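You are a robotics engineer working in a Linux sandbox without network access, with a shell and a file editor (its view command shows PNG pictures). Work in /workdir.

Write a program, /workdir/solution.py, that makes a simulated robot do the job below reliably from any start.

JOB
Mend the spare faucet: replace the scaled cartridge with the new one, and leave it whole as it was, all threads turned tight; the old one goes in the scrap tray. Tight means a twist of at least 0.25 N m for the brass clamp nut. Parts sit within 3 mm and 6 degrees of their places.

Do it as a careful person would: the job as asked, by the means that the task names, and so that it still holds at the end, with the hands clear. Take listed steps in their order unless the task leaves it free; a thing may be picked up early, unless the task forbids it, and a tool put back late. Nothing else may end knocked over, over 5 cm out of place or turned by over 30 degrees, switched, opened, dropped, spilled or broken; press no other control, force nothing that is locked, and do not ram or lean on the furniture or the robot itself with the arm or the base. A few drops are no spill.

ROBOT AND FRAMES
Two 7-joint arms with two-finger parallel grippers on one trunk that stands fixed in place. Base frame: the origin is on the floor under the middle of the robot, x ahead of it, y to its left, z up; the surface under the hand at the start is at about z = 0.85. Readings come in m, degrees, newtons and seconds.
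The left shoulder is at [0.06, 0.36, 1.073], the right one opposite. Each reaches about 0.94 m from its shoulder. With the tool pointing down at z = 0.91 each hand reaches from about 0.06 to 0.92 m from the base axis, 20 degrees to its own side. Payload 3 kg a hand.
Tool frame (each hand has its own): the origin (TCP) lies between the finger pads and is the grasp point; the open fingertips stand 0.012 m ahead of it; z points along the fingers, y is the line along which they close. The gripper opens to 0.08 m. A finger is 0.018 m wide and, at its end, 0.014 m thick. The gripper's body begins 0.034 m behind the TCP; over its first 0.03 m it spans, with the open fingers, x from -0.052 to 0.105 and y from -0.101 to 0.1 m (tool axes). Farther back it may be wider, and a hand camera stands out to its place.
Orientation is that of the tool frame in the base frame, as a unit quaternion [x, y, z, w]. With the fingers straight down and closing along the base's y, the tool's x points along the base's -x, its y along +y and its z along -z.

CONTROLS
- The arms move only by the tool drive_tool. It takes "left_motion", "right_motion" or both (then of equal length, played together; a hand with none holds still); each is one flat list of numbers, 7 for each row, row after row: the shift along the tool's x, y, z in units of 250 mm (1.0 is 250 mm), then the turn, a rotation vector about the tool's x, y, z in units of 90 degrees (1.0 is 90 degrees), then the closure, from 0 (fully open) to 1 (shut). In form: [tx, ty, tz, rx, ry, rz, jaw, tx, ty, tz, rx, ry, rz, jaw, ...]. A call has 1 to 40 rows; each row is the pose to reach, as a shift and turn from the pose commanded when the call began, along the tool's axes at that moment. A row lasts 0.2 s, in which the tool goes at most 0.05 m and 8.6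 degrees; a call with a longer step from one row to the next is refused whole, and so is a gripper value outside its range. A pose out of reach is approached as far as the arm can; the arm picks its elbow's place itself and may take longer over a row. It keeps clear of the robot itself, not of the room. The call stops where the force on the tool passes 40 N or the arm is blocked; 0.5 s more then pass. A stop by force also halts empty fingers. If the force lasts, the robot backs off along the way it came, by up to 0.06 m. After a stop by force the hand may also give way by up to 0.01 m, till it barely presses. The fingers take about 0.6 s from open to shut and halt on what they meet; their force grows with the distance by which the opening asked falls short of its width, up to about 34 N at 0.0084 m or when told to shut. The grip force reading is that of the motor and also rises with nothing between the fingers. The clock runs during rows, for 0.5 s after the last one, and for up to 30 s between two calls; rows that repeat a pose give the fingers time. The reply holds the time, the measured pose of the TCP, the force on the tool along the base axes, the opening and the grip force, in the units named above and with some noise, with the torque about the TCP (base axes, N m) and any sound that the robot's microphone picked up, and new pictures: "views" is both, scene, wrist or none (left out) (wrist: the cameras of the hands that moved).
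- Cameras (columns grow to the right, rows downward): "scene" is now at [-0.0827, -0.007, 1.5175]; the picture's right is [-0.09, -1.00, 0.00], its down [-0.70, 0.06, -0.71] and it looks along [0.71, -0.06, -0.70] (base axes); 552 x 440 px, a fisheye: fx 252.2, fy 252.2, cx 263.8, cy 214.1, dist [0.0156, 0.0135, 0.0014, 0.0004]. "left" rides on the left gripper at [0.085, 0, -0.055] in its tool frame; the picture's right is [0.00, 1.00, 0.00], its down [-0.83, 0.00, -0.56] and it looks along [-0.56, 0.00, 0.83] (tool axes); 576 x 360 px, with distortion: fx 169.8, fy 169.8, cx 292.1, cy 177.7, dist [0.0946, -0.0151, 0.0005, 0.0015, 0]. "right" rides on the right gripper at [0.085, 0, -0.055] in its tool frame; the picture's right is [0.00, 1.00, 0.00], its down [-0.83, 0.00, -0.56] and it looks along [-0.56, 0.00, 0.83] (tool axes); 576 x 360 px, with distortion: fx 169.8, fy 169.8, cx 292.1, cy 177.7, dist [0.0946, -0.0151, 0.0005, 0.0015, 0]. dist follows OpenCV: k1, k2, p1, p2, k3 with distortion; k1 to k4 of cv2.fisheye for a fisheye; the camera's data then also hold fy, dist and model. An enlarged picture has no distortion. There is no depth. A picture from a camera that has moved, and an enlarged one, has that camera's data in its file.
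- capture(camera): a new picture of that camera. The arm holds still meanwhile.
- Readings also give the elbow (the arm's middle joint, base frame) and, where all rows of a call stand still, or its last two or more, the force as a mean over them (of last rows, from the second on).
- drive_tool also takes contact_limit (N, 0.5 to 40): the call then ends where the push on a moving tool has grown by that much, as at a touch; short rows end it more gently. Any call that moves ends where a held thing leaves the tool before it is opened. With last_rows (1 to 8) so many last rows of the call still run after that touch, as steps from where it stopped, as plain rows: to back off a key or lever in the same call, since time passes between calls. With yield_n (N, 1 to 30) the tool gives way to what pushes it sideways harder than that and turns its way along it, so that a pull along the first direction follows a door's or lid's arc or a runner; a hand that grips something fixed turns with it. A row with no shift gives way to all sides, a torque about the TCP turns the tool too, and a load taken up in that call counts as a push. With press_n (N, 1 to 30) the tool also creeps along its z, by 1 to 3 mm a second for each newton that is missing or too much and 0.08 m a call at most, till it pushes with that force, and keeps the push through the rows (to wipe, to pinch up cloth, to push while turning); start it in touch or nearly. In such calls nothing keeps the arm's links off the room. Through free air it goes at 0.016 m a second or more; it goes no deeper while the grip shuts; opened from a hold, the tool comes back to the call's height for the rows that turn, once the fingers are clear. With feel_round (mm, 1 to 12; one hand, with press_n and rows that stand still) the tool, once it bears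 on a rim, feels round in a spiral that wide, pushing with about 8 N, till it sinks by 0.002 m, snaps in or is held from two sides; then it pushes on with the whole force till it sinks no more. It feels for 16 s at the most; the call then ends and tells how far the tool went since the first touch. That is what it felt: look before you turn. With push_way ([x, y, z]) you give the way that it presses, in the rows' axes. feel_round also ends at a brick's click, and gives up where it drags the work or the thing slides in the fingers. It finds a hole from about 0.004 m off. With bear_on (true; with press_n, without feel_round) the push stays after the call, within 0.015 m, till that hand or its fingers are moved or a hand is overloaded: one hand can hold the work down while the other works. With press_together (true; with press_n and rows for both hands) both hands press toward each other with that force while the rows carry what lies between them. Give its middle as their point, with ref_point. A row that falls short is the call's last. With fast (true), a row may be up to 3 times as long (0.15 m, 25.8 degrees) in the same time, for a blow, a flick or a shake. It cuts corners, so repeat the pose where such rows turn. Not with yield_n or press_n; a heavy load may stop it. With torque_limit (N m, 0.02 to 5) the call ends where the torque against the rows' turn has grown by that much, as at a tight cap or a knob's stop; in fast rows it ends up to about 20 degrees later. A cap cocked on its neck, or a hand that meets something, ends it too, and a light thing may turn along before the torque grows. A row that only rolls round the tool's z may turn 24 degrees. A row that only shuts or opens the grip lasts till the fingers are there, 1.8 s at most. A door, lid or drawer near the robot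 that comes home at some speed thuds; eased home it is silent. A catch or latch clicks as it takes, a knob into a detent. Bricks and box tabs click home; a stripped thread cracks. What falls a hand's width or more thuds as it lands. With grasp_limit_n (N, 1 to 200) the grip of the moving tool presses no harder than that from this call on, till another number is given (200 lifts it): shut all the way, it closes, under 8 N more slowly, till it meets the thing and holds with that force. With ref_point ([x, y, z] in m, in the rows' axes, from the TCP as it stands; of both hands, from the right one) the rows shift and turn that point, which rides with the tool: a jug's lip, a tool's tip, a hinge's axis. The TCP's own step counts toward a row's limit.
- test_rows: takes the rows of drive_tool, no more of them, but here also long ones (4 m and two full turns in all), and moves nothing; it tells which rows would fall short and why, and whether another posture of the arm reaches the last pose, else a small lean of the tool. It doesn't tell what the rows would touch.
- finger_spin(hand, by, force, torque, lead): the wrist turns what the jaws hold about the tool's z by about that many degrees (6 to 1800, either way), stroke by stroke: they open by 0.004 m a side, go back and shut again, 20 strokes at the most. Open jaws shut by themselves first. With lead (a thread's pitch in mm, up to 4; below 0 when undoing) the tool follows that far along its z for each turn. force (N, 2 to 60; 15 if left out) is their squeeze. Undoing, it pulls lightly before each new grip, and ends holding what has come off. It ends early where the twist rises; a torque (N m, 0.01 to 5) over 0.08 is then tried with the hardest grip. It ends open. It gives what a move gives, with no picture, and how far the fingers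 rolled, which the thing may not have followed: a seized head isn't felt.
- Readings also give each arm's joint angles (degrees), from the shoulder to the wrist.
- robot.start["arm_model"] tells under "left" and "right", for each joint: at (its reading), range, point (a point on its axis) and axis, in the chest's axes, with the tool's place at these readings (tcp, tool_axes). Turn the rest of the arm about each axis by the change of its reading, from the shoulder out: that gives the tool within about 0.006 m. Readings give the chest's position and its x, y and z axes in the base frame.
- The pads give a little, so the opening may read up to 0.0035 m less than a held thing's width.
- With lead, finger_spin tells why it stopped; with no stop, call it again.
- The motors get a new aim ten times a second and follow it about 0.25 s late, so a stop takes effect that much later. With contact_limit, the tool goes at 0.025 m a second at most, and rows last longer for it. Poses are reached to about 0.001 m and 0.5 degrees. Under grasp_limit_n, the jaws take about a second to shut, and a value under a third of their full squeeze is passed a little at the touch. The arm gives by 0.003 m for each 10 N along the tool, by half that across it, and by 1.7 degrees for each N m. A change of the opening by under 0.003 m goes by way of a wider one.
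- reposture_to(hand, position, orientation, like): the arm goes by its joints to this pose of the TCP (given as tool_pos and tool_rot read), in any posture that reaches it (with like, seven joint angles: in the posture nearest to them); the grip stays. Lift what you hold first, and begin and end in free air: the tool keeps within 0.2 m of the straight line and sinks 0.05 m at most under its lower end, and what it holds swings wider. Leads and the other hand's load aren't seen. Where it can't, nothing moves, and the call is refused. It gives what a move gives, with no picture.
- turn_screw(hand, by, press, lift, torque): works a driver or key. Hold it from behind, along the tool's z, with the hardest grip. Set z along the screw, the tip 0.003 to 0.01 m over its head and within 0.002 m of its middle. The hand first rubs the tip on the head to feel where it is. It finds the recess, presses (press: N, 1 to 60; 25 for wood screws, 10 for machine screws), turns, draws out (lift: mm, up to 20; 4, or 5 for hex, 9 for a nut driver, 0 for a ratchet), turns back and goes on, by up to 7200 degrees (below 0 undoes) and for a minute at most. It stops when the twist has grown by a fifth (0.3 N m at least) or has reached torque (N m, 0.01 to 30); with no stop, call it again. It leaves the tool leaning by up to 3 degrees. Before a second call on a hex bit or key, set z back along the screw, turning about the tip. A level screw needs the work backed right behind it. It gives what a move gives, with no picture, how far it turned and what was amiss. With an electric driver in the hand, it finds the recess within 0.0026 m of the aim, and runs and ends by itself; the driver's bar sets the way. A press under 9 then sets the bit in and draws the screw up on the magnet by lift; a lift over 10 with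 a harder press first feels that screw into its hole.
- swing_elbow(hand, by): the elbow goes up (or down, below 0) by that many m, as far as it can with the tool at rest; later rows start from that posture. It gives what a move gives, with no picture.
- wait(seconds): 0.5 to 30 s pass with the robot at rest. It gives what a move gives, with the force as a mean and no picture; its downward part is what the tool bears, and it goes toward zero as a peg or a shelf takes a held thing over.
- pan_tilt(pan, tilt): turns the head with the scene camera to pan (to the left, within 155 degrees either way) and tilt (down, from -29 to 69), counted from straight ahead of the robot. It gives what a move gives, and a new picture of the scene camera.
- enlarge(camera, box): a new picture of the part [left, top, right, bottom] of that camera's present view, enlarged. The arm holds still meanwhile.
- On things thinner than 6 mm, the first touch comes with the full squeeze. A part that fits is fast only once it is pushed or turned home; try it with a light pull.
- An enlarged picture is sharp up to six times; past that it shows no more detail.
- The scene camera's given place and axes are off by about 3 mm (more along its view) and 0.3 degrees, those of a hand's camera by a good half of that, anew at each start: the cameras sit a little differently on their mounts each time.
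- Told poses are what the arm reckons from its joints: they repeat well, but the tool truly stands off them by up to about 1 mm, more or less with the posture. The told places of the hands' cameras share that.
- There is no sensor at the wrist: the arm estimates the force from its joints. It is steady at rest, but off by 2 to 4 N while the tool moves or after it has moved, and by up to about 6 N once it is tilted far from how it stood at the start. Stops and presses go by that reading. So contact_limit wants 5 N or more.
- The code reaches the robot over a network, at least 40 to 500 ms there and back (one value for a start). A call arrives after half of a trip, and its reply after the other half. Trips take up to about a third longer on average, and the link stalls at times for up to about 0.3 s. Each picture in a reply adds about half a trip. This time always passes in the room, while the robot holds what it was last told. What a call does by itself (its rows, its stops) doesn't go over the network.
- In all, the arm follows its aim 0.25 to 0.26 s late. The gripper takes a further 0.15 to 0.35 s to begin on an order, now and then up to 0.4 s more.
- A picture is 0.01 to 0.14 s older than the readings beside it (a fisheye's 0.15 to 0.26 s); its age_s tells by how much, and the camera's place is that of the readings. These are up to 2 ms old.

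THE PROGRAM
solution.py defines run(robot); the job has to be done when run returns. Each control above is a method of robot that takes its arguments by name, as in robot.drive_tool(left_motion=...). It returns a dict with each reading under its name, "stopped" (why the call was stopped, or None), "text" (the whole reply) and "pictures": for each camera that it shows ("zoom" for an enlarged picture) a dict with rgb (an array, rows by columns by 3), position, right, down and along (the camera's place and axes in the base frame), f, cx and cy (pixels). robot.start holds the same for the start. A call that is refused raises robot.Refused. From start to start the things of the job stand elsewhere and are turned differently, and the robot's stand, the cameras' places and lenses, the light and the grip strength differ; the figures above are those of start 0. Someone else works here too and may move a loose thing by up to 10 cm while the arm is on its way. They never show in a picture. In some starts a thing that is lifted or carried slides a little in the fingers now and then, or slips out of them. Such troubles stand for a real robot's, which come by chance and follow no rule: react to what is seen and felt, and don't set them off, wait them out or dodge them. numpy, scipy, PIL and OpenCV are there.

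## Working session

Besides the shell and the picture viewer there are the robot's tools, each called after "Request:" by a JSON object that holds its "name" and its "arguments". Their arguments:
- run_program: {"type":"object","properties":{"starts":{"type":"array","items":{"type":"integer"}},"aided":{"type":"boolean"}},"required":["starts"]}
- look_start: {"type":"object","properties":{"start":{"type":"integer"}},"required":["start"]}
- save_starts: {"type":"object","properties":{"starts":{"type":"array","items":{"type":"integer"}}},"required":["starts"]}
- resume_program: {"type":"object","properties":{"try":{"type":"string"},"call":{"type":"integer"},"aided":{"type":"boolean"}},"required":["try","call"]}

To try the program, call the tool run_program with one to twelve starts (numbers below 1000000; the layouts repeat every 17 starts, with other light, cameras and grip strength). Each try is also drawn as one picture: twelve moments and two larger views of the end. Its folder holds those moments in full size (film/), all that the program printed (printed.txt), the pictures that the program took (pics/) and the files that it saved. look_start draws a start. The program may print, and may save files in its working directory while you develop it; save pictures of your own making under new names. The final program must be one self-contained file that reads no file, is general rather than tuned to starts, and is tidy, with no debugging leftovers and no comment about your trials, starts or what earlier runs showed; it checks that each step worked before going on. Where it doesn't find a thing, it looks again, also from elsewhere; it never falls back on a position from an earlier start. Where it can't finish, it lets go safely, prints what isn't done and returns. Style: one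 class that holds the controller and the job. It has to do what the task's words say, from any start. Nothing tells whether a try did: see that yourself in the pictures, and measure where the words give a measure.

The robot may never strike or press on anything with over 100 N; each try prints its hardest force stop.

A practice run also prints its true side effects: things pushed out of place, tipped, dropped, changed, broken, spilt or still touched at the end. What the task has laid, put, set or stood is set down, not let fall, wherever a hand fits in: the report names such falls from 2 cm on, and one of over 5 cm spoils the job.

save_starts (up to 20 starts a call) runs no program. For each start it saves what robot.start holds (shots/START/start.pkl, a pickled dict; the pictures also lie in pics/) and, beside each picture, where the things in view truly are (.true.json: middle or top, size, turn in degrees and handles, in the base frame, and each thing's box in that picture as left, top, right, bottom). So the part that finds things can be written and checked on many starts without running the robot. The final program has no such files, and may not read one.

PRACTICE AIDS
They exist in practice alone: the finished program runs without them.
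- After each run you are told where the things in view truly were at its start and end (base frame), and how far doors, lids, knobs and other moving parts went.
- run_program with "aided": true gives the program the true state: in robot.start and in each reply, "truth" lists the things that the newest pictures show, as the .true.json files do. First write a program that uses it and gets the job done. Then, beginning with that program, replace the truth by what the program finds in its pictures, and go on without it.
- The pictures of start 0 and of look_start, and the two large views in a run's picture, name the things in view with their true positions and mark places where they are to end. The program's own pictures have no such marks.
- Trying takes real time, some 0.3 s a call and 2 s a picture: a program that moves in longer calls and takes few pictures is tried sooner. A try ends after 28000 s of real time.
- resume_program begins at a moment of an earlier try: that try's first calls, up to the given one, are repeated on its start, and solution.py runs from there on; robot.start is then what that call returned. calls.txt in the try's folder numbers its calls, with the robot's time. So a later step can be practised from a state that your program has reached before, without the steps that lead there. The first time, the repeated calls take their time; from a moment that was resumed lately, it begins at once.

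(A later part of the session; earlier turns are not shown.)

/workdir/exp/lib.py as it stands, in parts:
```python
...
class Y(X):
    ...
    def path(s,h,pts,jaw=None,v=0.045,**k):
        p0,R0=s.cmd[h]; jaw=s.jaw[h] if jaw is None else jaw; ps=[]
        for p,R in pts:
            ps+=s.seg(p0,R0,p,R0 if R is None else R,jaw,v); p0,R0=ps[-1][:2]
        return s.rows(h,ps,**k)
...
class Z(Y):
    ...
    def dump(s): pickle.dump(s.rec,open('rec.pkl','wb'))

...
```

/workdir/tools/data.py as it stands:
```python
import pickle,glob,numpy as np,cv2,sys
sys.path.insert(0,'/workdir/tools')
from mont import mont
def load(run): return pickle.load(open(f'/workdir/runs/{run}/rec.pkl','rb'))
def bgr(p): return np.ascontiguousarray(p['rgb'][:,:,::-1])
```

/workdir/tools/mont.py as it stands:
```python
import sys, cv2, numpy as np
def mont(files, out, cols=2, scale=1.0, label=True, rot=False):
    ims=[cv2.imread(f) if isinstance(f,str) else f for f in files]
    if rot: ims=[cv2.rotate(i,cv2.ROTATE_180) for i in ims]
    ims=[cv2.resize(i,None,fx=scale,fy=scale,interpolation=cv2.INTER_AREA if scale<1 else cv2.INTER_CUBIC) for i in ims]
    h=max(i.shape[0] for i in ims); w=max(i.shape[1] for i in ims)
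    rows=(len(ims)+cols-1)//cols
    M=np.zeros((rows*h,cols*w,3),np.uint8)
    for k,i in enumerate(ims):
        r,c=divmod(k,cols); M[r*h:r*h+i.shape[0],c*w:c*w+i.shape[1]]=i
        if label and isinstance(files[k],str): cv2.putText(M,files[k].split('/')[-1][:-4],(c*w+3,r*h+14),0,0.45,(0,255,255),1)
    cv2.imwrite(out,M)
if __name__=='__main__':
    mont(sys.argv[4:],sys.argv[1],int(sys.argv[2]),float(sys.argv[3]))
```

View /workdir/v/a.png

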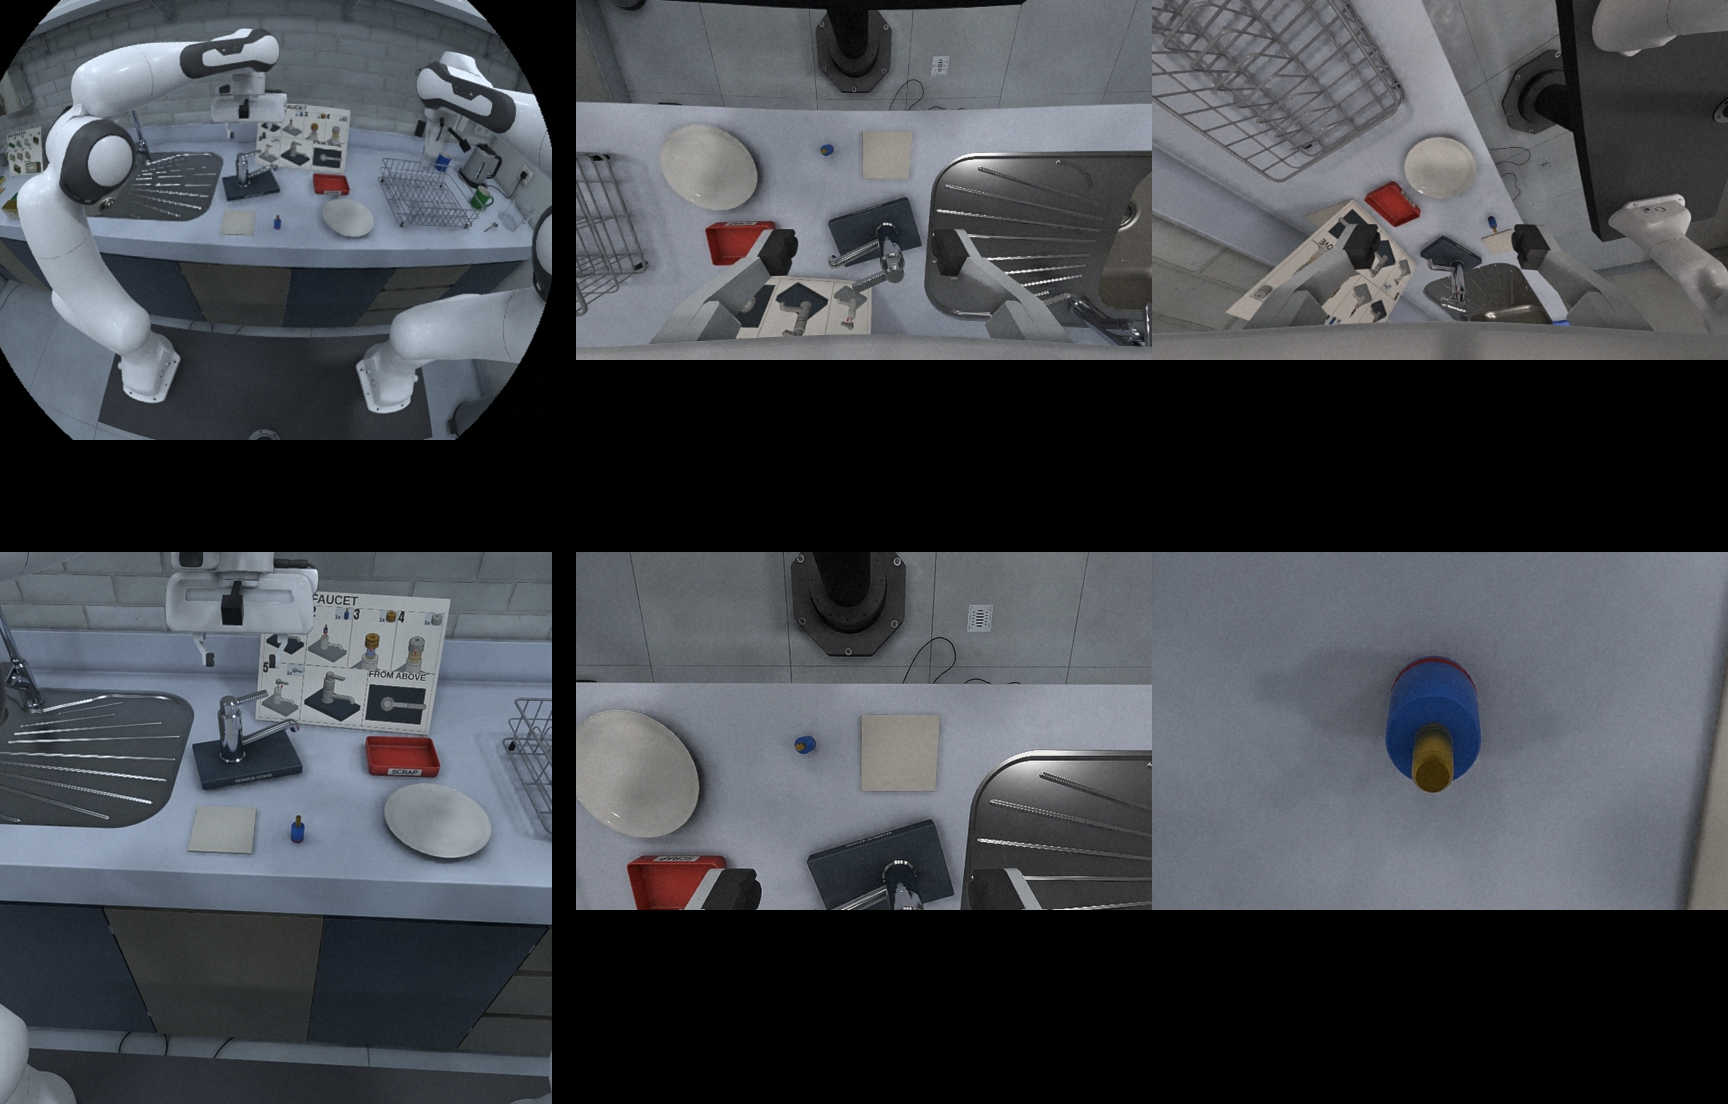

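View /workdir/v/b.png

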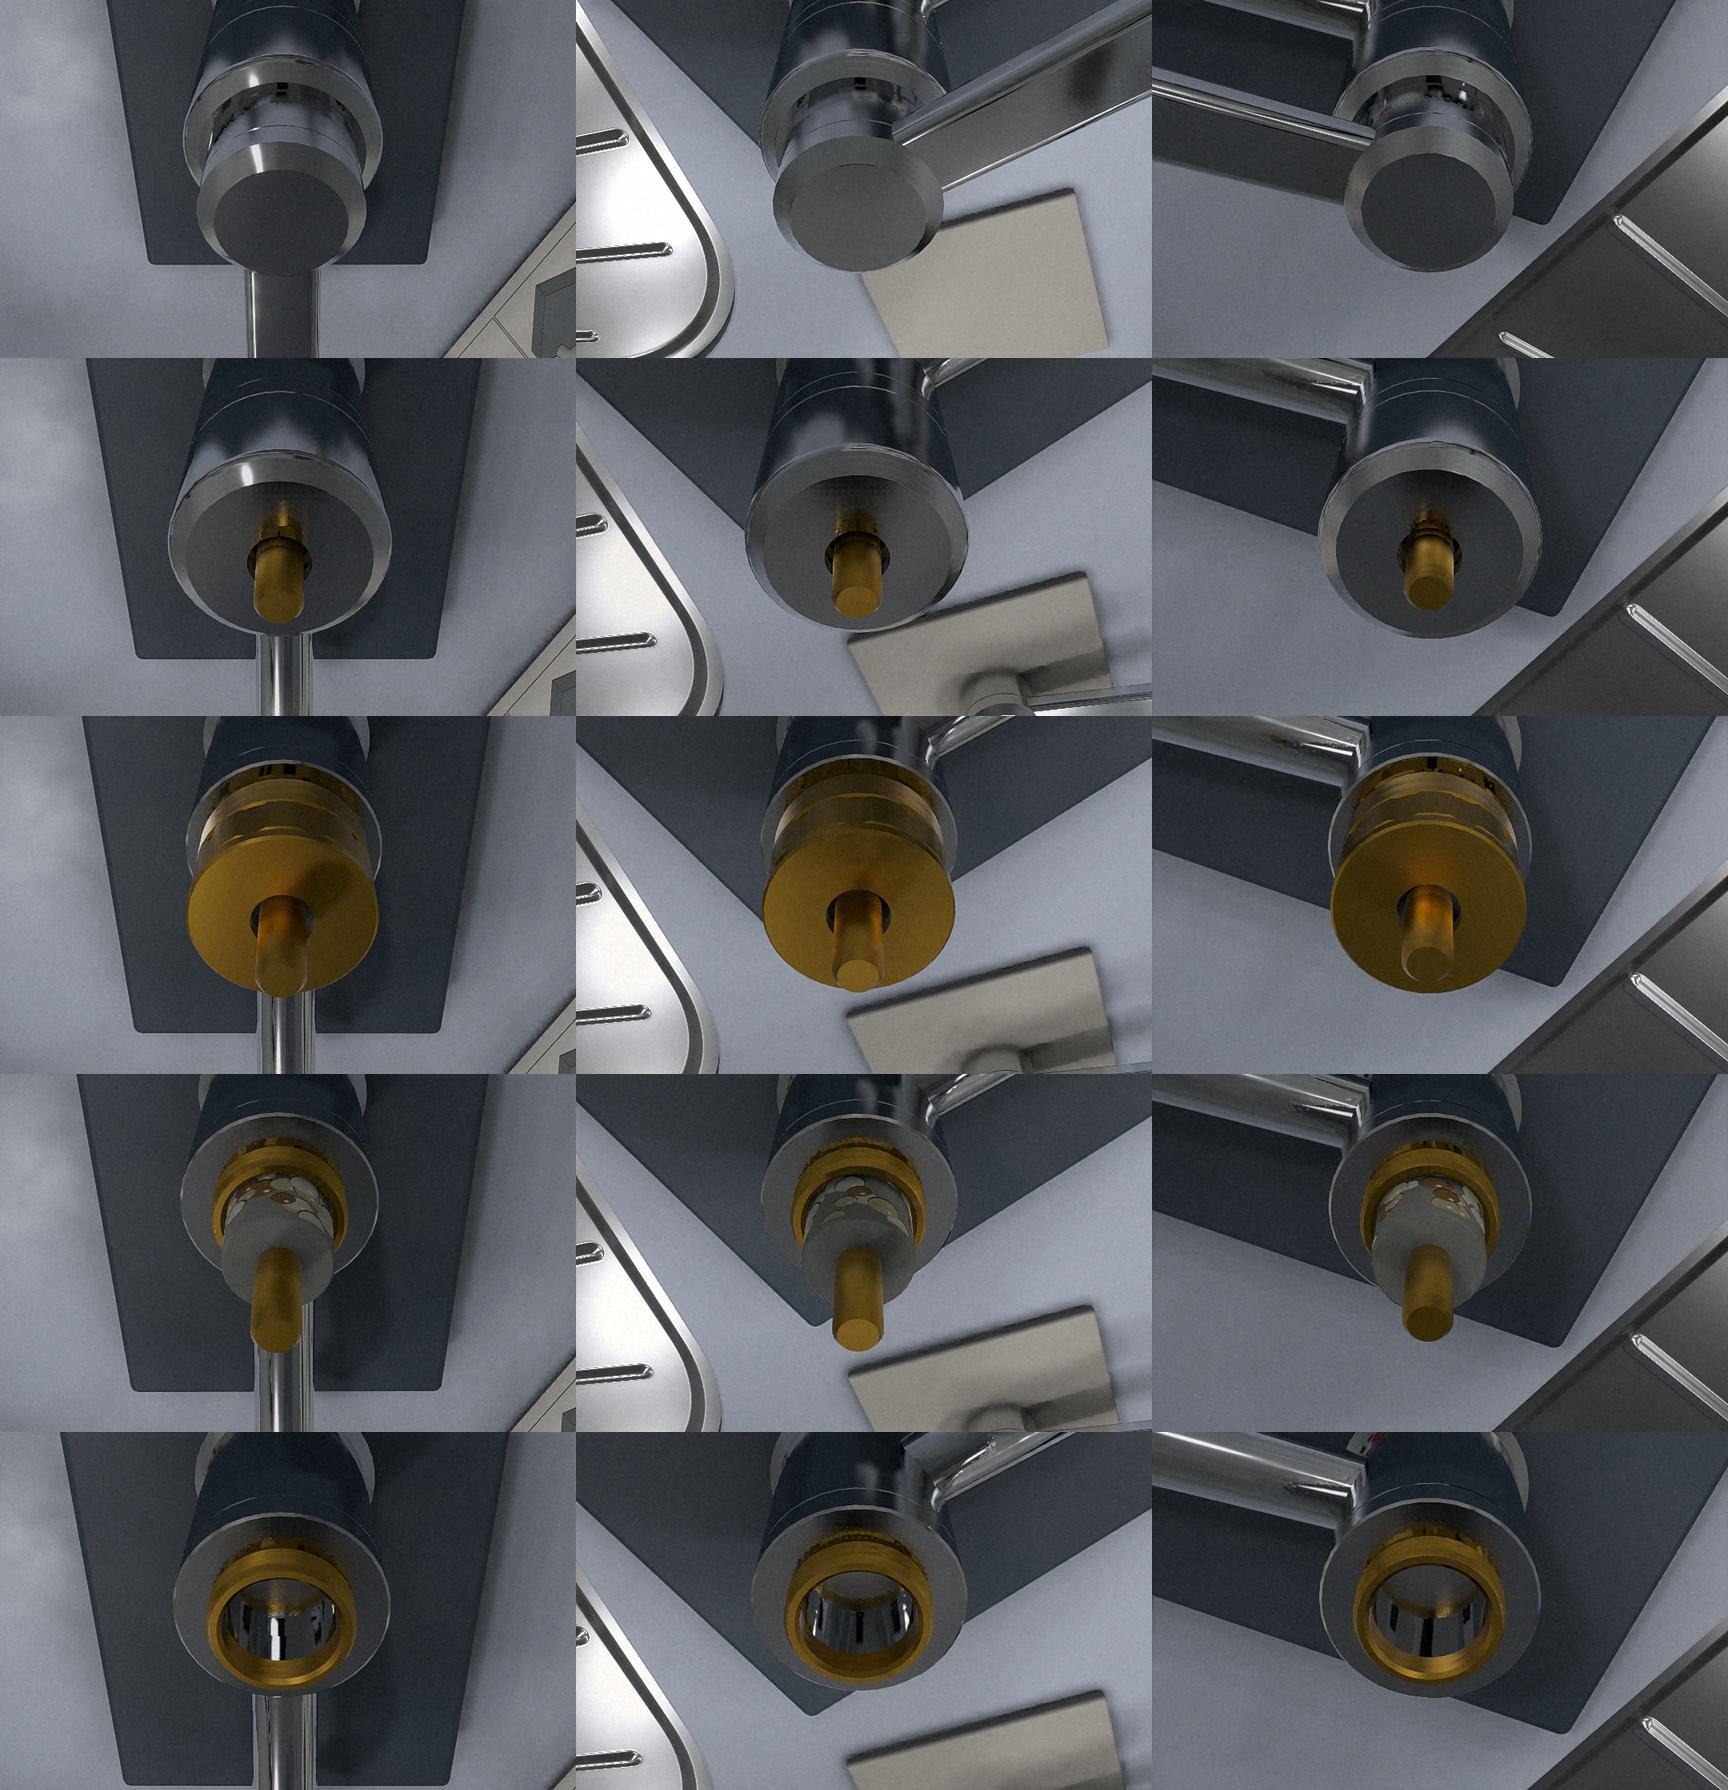

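```bash
cd /workdir && cat > /tmp/a.py <<'E'
import sys; sys.path.insert(0,'/workdir/tools')
from data import *
r=load('013_start1')
mont([bgr(e['pic']) for e in r if any(k in e['label'] for k in('gripped','held','parked'))]+[bgr(r[8]['pic'])],'v/b.png',3,1.0)
ims=[]
for s in (0,7,9,10,11,12,21,1):
    r=load(f'013_start{s}')
    ims.append(bgr(r[3]['pic'])[:400])
mont(ims,'v/a.png',4,0.8)
E
python3 /tmp/a.py
```

```text
(no output)
```

View /workdir/v/b.png

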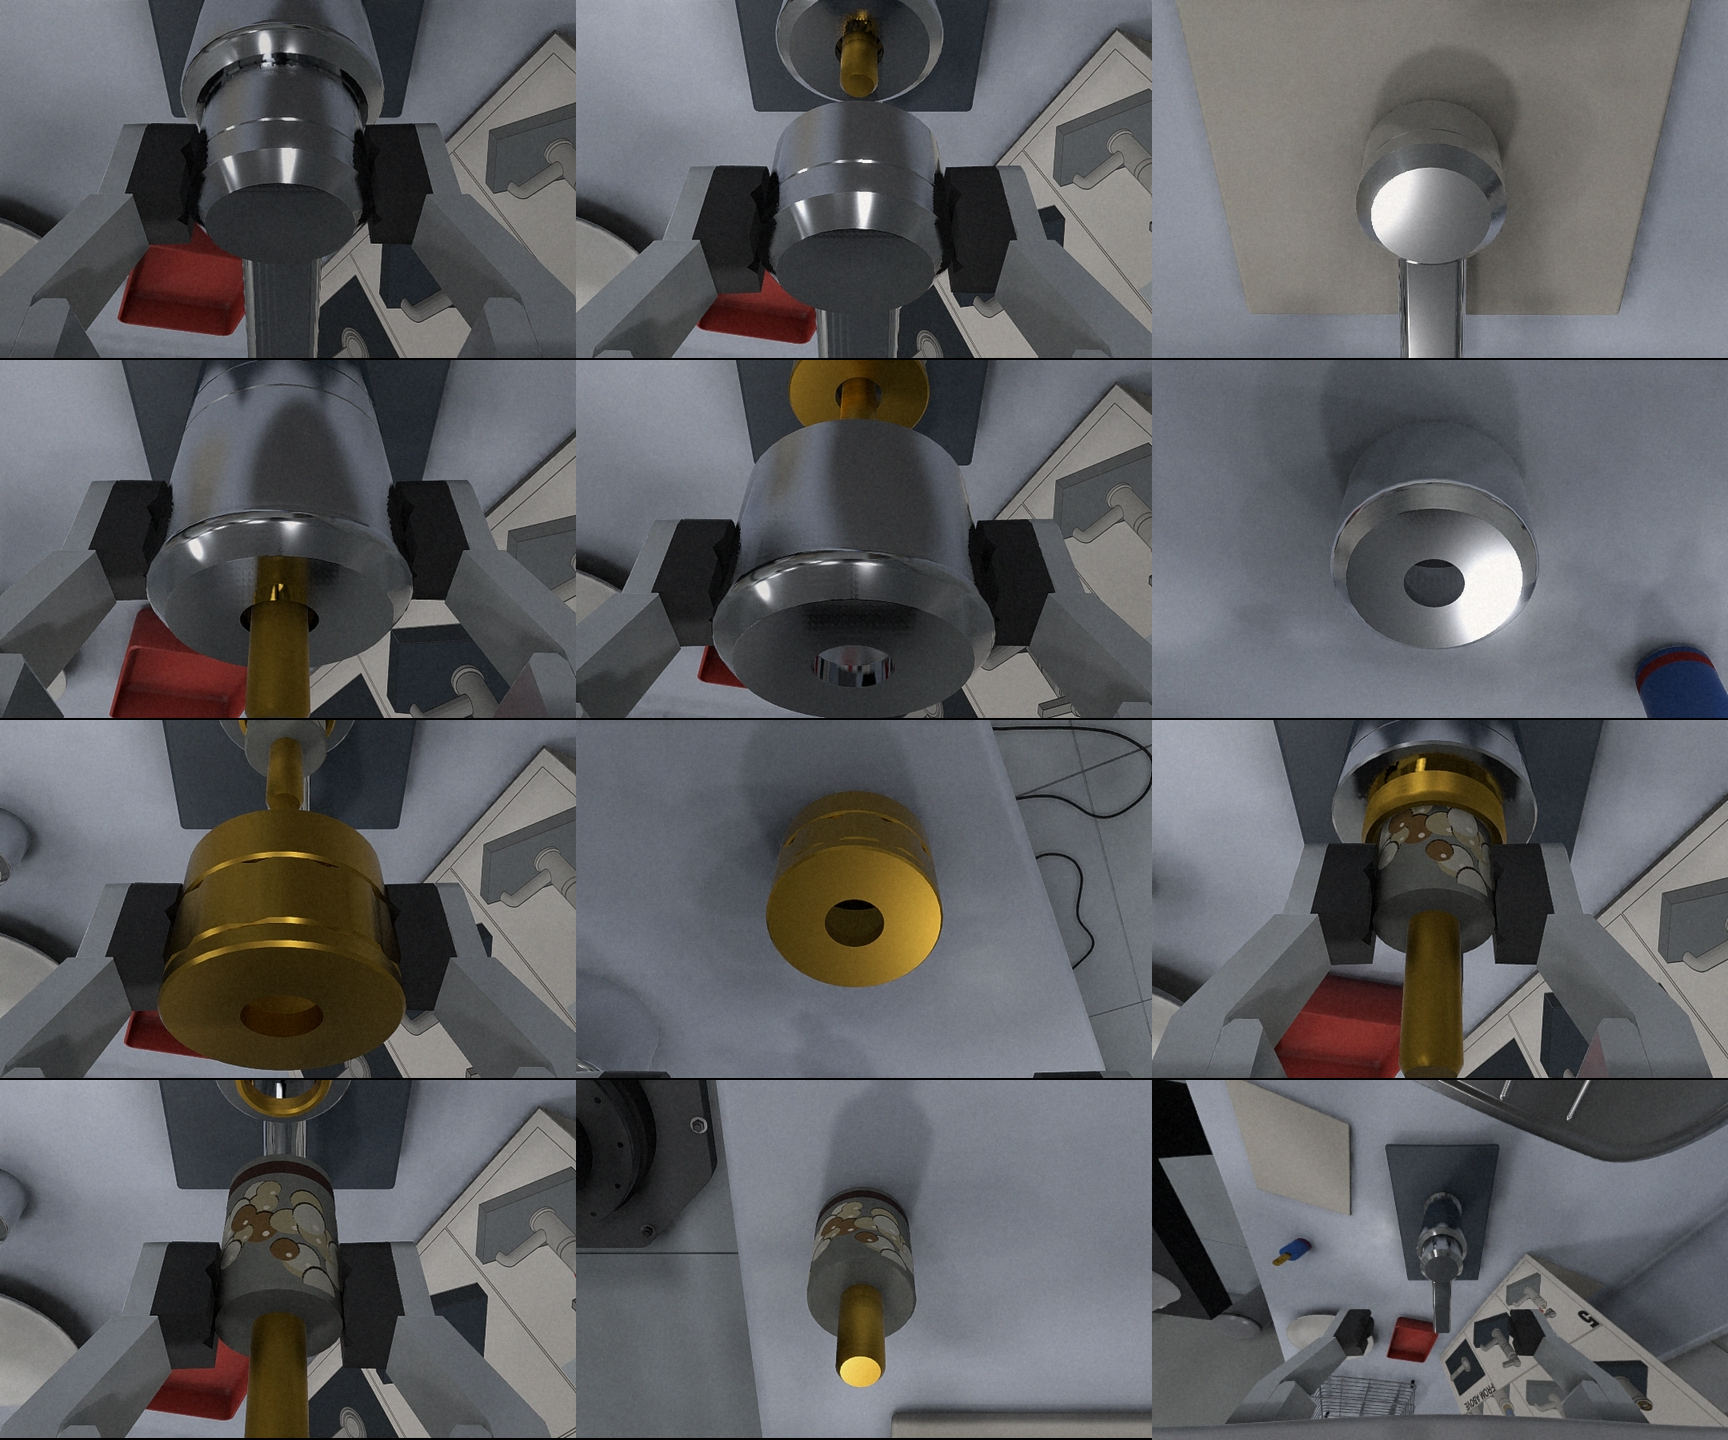

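View /workdir/v/a.png

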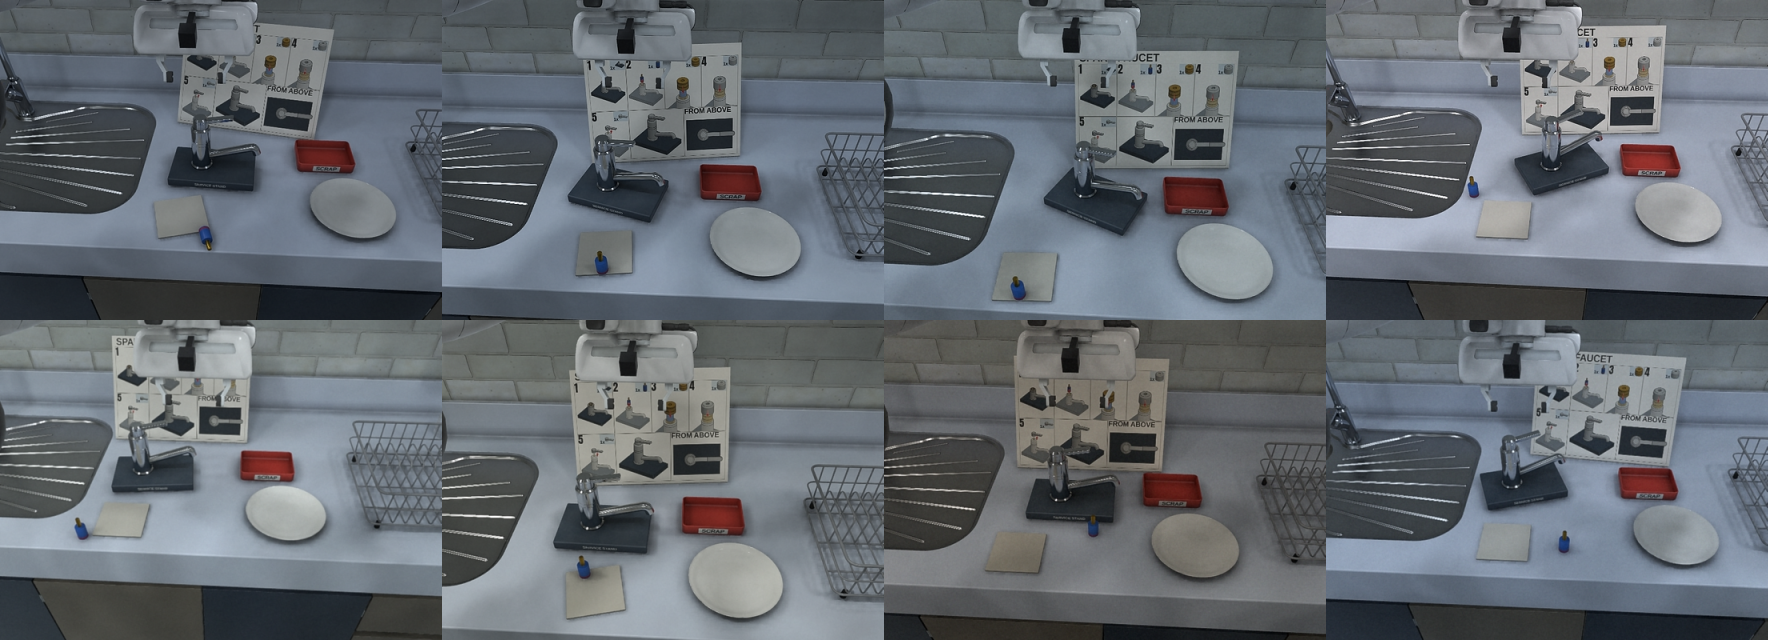

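```bash
cd /workdir && python3 -c "
import cv2,numpy,scipy,sys; print(cv2.__version__,numpy.__version__,scipy.__version__,sys.version)" && ls runs/004_start14/pics runs/006_start14/pics runs/007_start14/pics runs/010_start14/pics | grep -E "zoom.png|:" | tr '\n' ' '; python3 tools/mont.py v/a.png 4 0.7 $(ls runs/004_start14/pics/*zoom.png runs/006_start14/pics/*zoom.png runs/007_start14/pics/*zoom.png | head -16)
```

```text
4.12.0 2.3.5 1.16.1 3.13.15 (main, Aug  5 2026, 12:25:43) [GCC 15.3.0]
runs/004_start14/pics: 005_zoom.png 007_zoom.png 012_zoom.png 028_zoom.png 030_zoom.png 032_zoom.png runs/006_start14/pics: 053_zoom.png 054_zoom.png 056_zoom.png 064_zoom.png 073_zoom.png 085_zoom.png runs/007_start14/pics: 088_zoom.png runs/010_start14/pics: 063_zoom.png 064_zoom.png 068_zoom.png 078_zoom.png 087_zoom.png 089_zoom.png 
```

View /workdir/v/a.png

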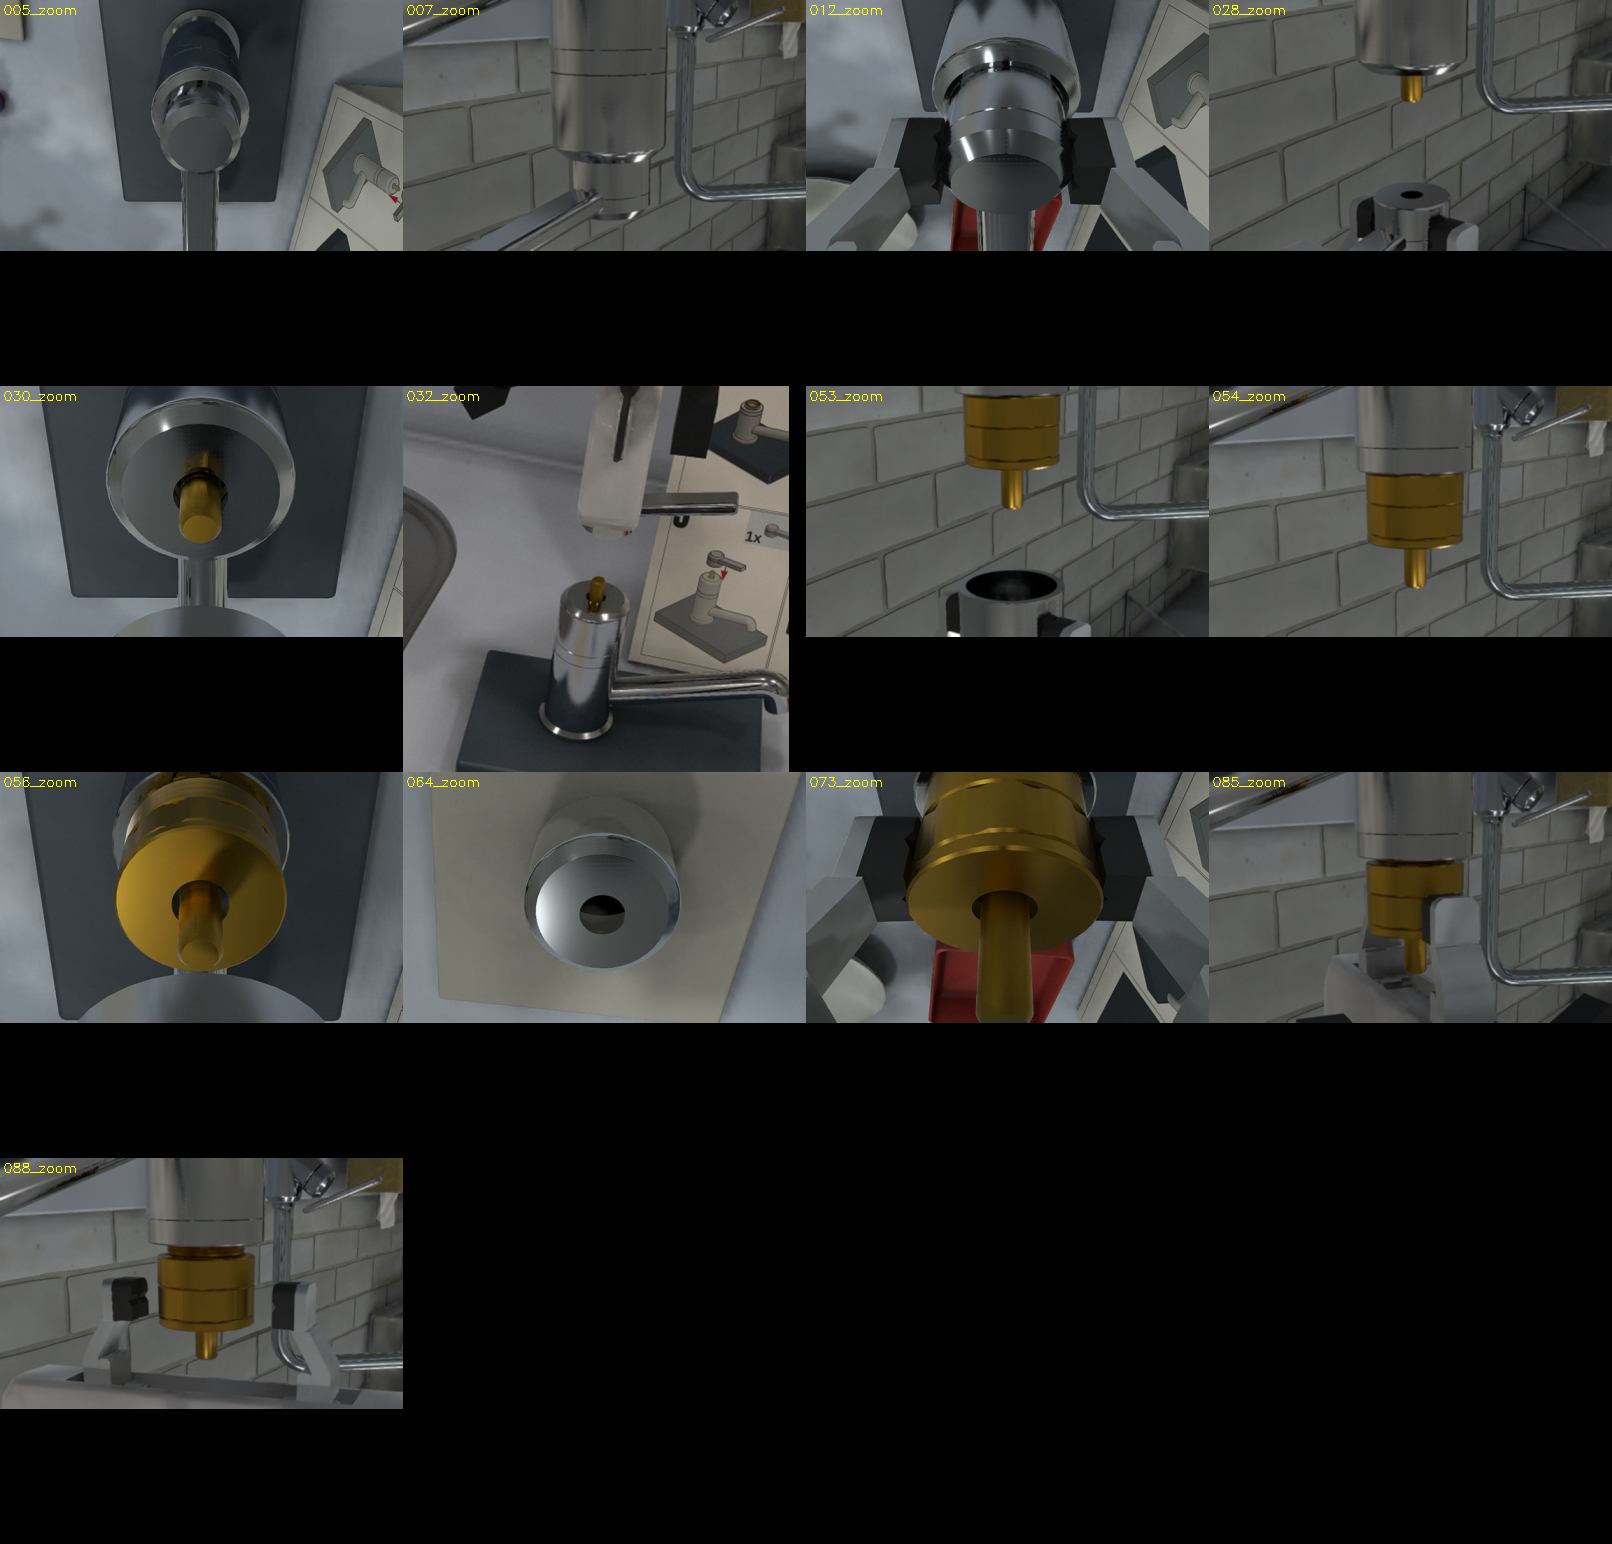

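```bash
cd /workdir && mkdir -p src && cat > /tmp/heat.py <<'E'
import sys; sys.path.insert(0,'/workdir/tools')
from data import *
from scipy.spatial.transform import Rotation as Rot
from scipy.optimize import minimize
def prep(e):
    p=e['pic']; v=dict(e=e,C=np.array(p['position']),A=np.array([p['right'],p['down'],p['along']]),f=p['f'],c=np.array([p['cx'],p['cy']]))
    im=cv2.GaussianBlur(np.log(p['rgb'].astype(np.float32)+20),(0,0),1.0)
    v['gx']=cv2.Sobel(im,cv2.CV_32F,1,0)/8; v['gy']=cv2.Sobel(im,cv2.CV_32F,0,1)/8
    v['n']=np.median(np.sqrt((v['gx']**2+v['gy']**2).sum(2)))
    v['R']=Rot.from_quat(e['state']['left_tool_rot']).as_matrix()
    return v
for s in (0,1,7,9,10,11,12,21):
    r=load(f'013_start{s}')
    e=[e for e in r if e['label']=='lever'][0]; v=prep(e); p=e['pic']
    f=[e for e in r if e['label']=='lever_full'][0]['pic']
    im=p['rgb'].astype(float); hp=im-cv2.GaussianBlur(im,(0,0),2)
    print(s,'noise',round(float(v['n']),4),'chan sd',(np.median(abs(hp),axis=(0,1))*1.48).round(2),'r-b',round(np.median(abs(hp[...,0]-hp[...,2]))*1.48,2),'f',f['f'],f['cx'],f['cy'],f['dist'][:2],'zoom',p['f'],p['cx'],p['cy'],p['position'],p['right'], v['R'].T@(v['C']-e['state']['left_tool_pos']), (v['A']@v['R'])[2].round(3))
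E
python3 /tmp/heat.py
```

```text
0 noise 0.006 chan sd [0.82 0.82 0.82] r-b 0.6 f 169.8 292.1 177.7 [ 0.0946 -0.0151] zoom 680.3 285.0 178.1 [0.71   0.1751 1.1292] [ 0.9986 -0.0527 -0.0011] [ 0.08507865  0.00015166 -0.05435955] [-0.563 -0.001  0.826]
1 noise 0.0135 chan sd [2.57 2.56 2.57] r-b 1.44 f 169.8 292.1 177.7 [ 0.0946 -0.0151] zoom 673.0 292.5 176.1 [0.7108 0.2149 1.1287] [ 0.9512  0.3086 -0.0017] [ 0.08512981 -0.00019657 -0.05429988] [-0.562 -0.     0.827]
7 noise 0.0095 chan sd [1.41 1.41 1.43] r-b 0.87 f 169.8 292.1 177.7 [ 0.0946 -0.0151] zoom 680.3 288.8 178.1 [0.658  0.2509 1.1297] [ 9.569e-01 -2.902e-01  3.000e-04] [ 0.08481496 -0.00024925 -0.05456281] [-0.561  0.     0.828]
9 noise 0.0153 chan sd [2.58 2.53 2.55] r-b 1.49 f 169.8 292.1 177.7 [ 0.0946 -0.0151] zoom 680.3 290.6 174.1 [0.6462 0.1591 1.1292] [ 0.9064 -0.4225 -0.0029] [ 0.08460043  0.0001354  -0.0554953 ] [-0.564  0.     0.826]
10 noise 0.0098 chan sd [1.63 1.63 1.64] r-b 0.93 f 169.8 292.1 177.7 [ 0.0946 -0.0151] zoom 680.3 288.8 182.0 [0.6823 0.1018 1.1298] [0.8908 0.4544 0.0015] [ 8.44846135e-02 -8.29459246e-05 -5.45560556e-02] [-0.561  0.003  0.828]
11 noise 0.0087 chan sd [1.82 1.81 1.81] r-b 1.07 f 169.8 292.1 177.7 [ 0.0946 -0.0151] zoom 680.3 288.8 178.1 [0.7579 0.3424 1.1292] [ 0.9945  0.1046 -0.0017] [ 8.56928253e-02 -5.61751697e-05 -5.44870309e-02] [-0.563 -0.001  0.827]
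12 noise 0.0116 chan sd [2.23 2.23 2.23] r-b 1.27 f 169.8 292.1 177.7 [ 0.0946 -0.0151] zoom 680.3 288.8 178.1 [0.5695 0.2882 1.1293] [ 0.9998 -0.0207  0.0014] [ 0.08481902  0.0001206  -0.0547    ] [-0.563  0.001  0.826]
21 noise 0.0147 chan sd [1.95 1.94 1.94] r-b 1.12 f 169.8 292.1 177.7 [ 0.0946 -0.0151] zoom 673.0 288.8 176.1 [0.6695 0.2354 1.1292] [ 0.9998 -0.0165 -0.0013] [ 0.08473217 -0.00021578 -0.05452066] [-0.562  0.     0.827]
```

```bash
cd /workdir && cat > src/v0.py <<'E'
import numpy as np, cv2
from types import SimpleNamespace as Bag
from scipy.spatial.transform import Rotation
def Rz(d): return Rotation.from_euler('z',d,degrees=True).as_matrix()
def make_view(pic,R):
    log=cv2.GaussianBlur(np.log(pic['rgb'].astype(np.float32)+20),(0,0),1.1)
    im=np.dstack([log.mean(2),0.7*(log[...,0]-log[...,2])])
    g=np.dstack([cv2.Sobel(im,cv2.CV_32F,1,0),cv2.Sobel(im,cv2.CV_32F,0,1)])/8
    g/=max(np.median(np.linalg.norm(g,axis=2)),0.003)
    return Bag(rgb=pic['rgb'],grad=g,eye=np.array(pic['position'],float),axes=np.array([pic['right'],pic['down'],pic['along']]),f=pic['f'],c=np.array([pic['cx'],pic['cy']]),R=R)
def project(v,P):
    q=(P-v.eye)@v.axes.T
    return v.c+v.f*q[...,:2]/q[...,2:]
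def sample(img,u):
    u=u.astype(np.float32)
    return cv2.remap(img,u[...,0],u[...,1],cv2.INTER_LINEAR)
def normals(v,P,T):
    u=project(v,P); t=project(v,P+1e-4*T)-u; t/=np.linalg.norm(t,axis=-1,keepdims=True)+1e-12
    return u,t,t[...,::-1]*[-1,1]
def response(v,u,t,n,offs):
    g=sum(sample(v.grad,u[:,None]+offs[None,:,None]*n[:,None]+k*t[:,None]) for k in (-3,0,3))/3
    a=np.linalg.norm(g[...,:2]*n[:,None,:1]+g[...,2:]*n[:,None,1:],axis=2)
    b=np.linalg.norm(g[...,:2]*t[:,None,:1]+g[...,2:]*t[:,None,1:],axis=2)
    return a,b
def match(v,P,T,reach):
    u,t,n=normals(v,P,T); offs=np.arange(-reach-1,reach+1.1,0.5)
    a,b=response(v,u,t,n,offs)
    m=a[:,1:-1]; peak=(m>a[:,:-2])&(m>=a[:,2:])
    s=np.maximum(m-2*b[:,1:-1],0); s=s*s/(s*s+2.0**2)*peak
    k=np.argmax(s*np.exp(-(offs[1:-1]/reach)**2),1); i=np.arange(len(P))
    d=offs[k+1]+0.25*(a[i,k]-a[i,k+2])/np.minimum(a[i,k]-2*a[i,k+1]+a[i,k+2],-1e-6)*peak[i,k]
    return u,n,d,s[i,k]
E
cat > /tmp/heat.py <<'E'
import sys; sys.path[:0]=['/workdir/tools','/workdir/src']
from data import *; from v0 import *
from scipy.optimize import least_squares
th=np.radians(np.arange(0,360,5)); CIR=np.c_[np.cos(th),np.sin(th),0*th]; TAN=np.c_[-np.sin(th),np.cos(th),0*th]
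G={'lever':[(13.8,1025)],'cover':[(20,992)],'nut':[(20,987),(6.8,987)],'seat':[(24.5,957),(13,963.5)]}
D={}
for s in (0,1,7,9,10,11,12,21):
    r=load(f'013_start{s}'); c0=np.array(r[5]['truth']['chrome cover']['centre'])*[1,1,0]
    for e in r:
        if e['label'] not in G and e['label']!='old': continue
        v=make_view(e['pic'],Rotation.from_quat(e['state']['left_tool_rot']).as_matrix()); v.label=e['label']; v.c0=c0
        D.setdefault(s,[]).append(v)
        if v.label=='old': continue
        P=np.vstack([CIR*a/1e3+[0,0,z/1e3] for a,z in G[v.label]]); T=np.vstack([TAN]*len(G[v.label]))
        best=max(((match(v,P+c0+[dx,dy,0],T,3)[3].mean(),dx,dy) for dx in np.arange(-6,7)*1e-3 for dy in np.arange(-6,7)*1e-3))
        c=c0+[best[1],best[2],0]
        for reach in (6,4,3,3):
            u,n,d,w=match(v,P+c,T,reach)
            J=np.stack([((project(v,P+c+k*1e-5)-u)*n).sum(1)/1e-5 for k in np.eye(3)[:2]],1)
            c[:2]+=np.linalg.lstsq(J*w[:,None],d*w,rcond=None)[0]
        v.cc=c
    out=[]
    for lab in G:
        vs=[v for v in D[s] if v.label==lab]
        if not vs: continue
        A=np.vstack([np.c_[np.eye(2),v.R[:2,:2]] for v in vs]); b=np.concatenate([(v.cc-c0)[:2] for v in vs])*1e3
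        x=np.linalg.lstsq(A,b,rcond=None)[0]; out.append(f'{lab} {x.round(2)} {np.abs(A@x-b).max():.2f}')
    print(s,' | '.join(out))
pickle.dump(D,open('/tmp/D.pkl','wb'))
E
time python3 /tmp/heat.py
```

```text
0 lever [ 0.76 -0.09  5.7   0.75] 0.91 | cover [0.09 0.05 1.04 0.19] 0.07 | nut [0.19 0.07 1.32 0.26] 0.19 | seat [-0.01  0.12  1.21  0.25] 0.03
1 lever [ 0.83 -0.56  3.7  -2.07] 0.46 | cover [ 0.35 -0.75 -0.88 -2.31] 0.07 | nut [ 0.3  -0.76 -0.62 -2.22] 0.07 | seat [ 0.1  -0.64 -0.61 -2.26] 0.04
7 lever [0.34 0.11 3.36 0.71] 1.04 | cover [-0.37 -0.02 -1.55 -0.14] 0.13 | nut [-0.45  0.1  -0.96 -0.  ] 0.23 | seat [-0.43 -0.15 -1.28 -0.06] 0.08
9 lever [-0.6  -0.07  4.04 -0.36] 0.63 | cover [-0.99 -0.18 -0.51 -0.71] 0.05 | nut [-0.43 -0.49 -0.61 -0.64] 0.13 | seat [-0.19 -0.62 -0.41 -0.71] 0.11
10 lever [0.81 0.54 6.42 1.45] 0.55 | cover [0.44 1.13 1.86 1.23] 0.14 | nut [0.5  1.12 2.19 1.14] 0.10 | seat [-0.11  0.72  2.16  1.28] 0.04
11 lever [-0.17  0.19  6.14 -1.09] 0.40 | cover [-0.62 -0.26  1.78 -0.73] 0.04 | nut [-0.56 -0.37  2.02 -0.79] 0.04 | seat [-0.53 -0.24  2.11 -0.84] 0.08
12 lever [ 0.92 -0.13  6.47  2.04] 0.34 | cover [ 0.55 -0.09  2.33  2.19] 0.14 | nut [ 0.45 -0.15  2.61  2.15] 0.08 | seat [0.51 1.53 2.49 2.33] 0.14
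21 lever [-0.08 -0.3   6.02 -0.06] 1.69 | cover [-0.19 -0.64  0.92 -0.26] 0.22 | nut [-0.18 -0.71  1.47 -0.34] 0.08 | seat [-0.13 -0.08  1.28 -0.26] 0.20
real	0m8.980s
user	0m7.898s
sys	0m1.271s
```

```bash
cd /workdir && cat > /tmp/heat2.py <<'E'
import sys; sys.path[:0]=['/workdir/tools','/workdir/src']
from data import *; from v0 import *
from scipy.ndimage import maximum_filter
D=pickle.load(open('/tmp/D.pkl','rb'))
th=np.radians(np.arange(0,360,6)); CIR=np.c_[np.cos(th),np.sin(th),0*th]; TAN=np.c_[-np.sin(th),np.cos(th),0*th]
rs=np.arange(2,28,0.15); zs=np.arange(1032,945,-0.15)
H={}
for s,V in D.items():
    vs=[v for v in V if v.label=='nut']; c0=vs[0].c0
    A=np.vstack([np.c_[np.eye(2),v.R[:2,:2]] for v in vs]); b=np.concatenate([(v.cc-c0)[:2] for v in vs])
    x=np.linalg.lstsq(A,b,rcond=None)[0]
    if s not in (0,1,7,11): continue
    for v in V:
        c=c0+np.r_[x[:2]+v.R[:2,:2]@x[2:],0]
        h=np.zeros((len(zs),len(rs)))
        for i,z in enumerate(zs):
            P=c+rs[:,None,None]*CIR/1e3+[0,0,z/1e3]
            u,t,n=normals(v,P,TAN[None]); g=sample(v.grad,u)
            a=np.linalg.norm(g[...,:2]*n[...,:1]+g[...,2:]*n[...,1:],axis=2); b=np.linalg.norm(g[...,:2]*t[...,:1]+g[...,2:]*t[...,1:],axis=2)
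            q=np.maximum(a-4*b,0); h[i]=(q/(q+5)).mean(1)
        H[v.label]=H.get(v.label,0)+h/12
ims=[]
for k,h in H.items():
    pk=np.argwhere((h==maximum_filter(h,9))&(h>0.12)); print(k,[(round(float(rs[j]),1),round(float(zs[i]),1),round(float(h[i,j]),2)) for i,j in pk])
    im=cv2.applyColorMap(np.clip(h/0.4*255,0,255).astype(np.uint8),cv2.COLORMAP_INFERNO); im=cv2.resize(im,None,fx=2,fy=2)
    for z in range(950,1031,10): cv2.putText(im,f'-{z}',(0,int((1032-z)/0.075)+4),0,0.4,(255,255,255))
    for r in range(5,28,5): cv2.putText(im,f'|{r}',(int((r-2)/0.075)-2,12),0,0.4,(255,255,255))
    ims.append(im)
mont(ims,'v/a.png',5)
E
time python3 /tmp/heat2.py
```

```text
lever [(13.8, 1018.3, 0.47), (17.7, 1014.3, 0.47), (22.1, 1008.3, 0.12), (21.3, 996.1, 0.15), (19.8, 992.4, 0.25), (24.3, 987.7, 0.31), (16.2, 983.8, 0.13), (22.5, 982.6, 0.15), (2.3, 960.7, 0.12), (24.3, 958.0, 0.15), (3.6, 957.7, 0.14), (24.0, 957.0, 0.15), (2.6, 955.0, 0.17)]
cover [(3.8, 1006.9, 0.53), (5.1, 1005.4, 0.31), (5.0, 993.7, 0.19), (6.9, 992.4, 0.43), (19.7, 992.4, 0.53), (3.8, 991.8, 0.14), (5.3, 991.8, 0.14), (5.1, 989.4, 0.18), (24.3, 987.9, 0.5), (4.2, 979.2, 0.15), (3.9, 978.3, 0.16), (24.3, 958.6, 0.17), (24.3, 956.8, 0.19), (23.0, 953.4, 0.15), (22.7, 951.4, 0.14), (22.1, 950.4, 0.14)]
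nut [(3.8, 1006.9, 0.46), (5.1, 1005.7, 0.29), (6.9, 987.1, 0.45), (20.4, 986.4, 0.71), (5.1, 984.3, 0.22), (23.9, 980.8, 0.2), (26.4, 977.5, 0.14), (27.2, 976.5, 0.14), (20.6, 970.0, 0.19), (27.9, 969.1, 0.12), (22.4, 964.2, 0.15), (20.6, 959.1, 0.24), (24.3, 957.6, 0.36), (24.9, 951.7, 0.12), (21.9, 950.2, 0.22), (24.8, 948.7, 0.12), (20.6, 946.8, 0.21)]
old [(3.8, 1006.9, 0.49), (4.8, 1005.6, 0.33), (4.7, 982.6, 0.32), (12.3, 982.3, 0.24), (17.4, 970.9, 0.13), (12.6, 970.0, 0.17), (19.7, 966.1, 0.12), (15.3, 965.4, 0.33), (13.1, 964.3, 0.35), (20.9, 964.2, 0.13), (14.1, 962.7, 0.24), (16.8, 959.2, 0.3), (10.4, 958.0, 0.17), (24.3, 957.1, 0.44), (25.7, 953.8, 0.16), (16.4, 952.3, 0.23), (14.1, 951.7, 0.12), (16.2, 951.6, 0.23), (22.2, 951.4, 0.19), (14.1, 945.1, 0.14)]
seat [(14.4, 966.7, 0.59), (7.2, 965.5, 0.15), (13.8, 965.4, 0.6), (27.2, 965.4, 0.13), (15.3, 965.2, 0.59), (12.9, 964.0, 0.51), (19.1, 963.7, 0.18), (8.7, 963.4, 0.19), (16.4, 963.4, 0.48), (20.4, 961.8, 0.17), (11.3, 960.0, 0.41), (16.5, 957.9, 0.33), (24.3, 956.8, 0.54), (14.9, 953.8, 0.28), (25.8, 953.8, 0.24), (16.2, 952.0, 0.31), (24.8, 950.5, 0.17), (27.6, 949.6, 0.12), (24.6, 948.1, 0.16), (20.1, 946.5, 0.19)]
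real	0m54.053s
user	0m53.637s
sys	0m0.398s
```

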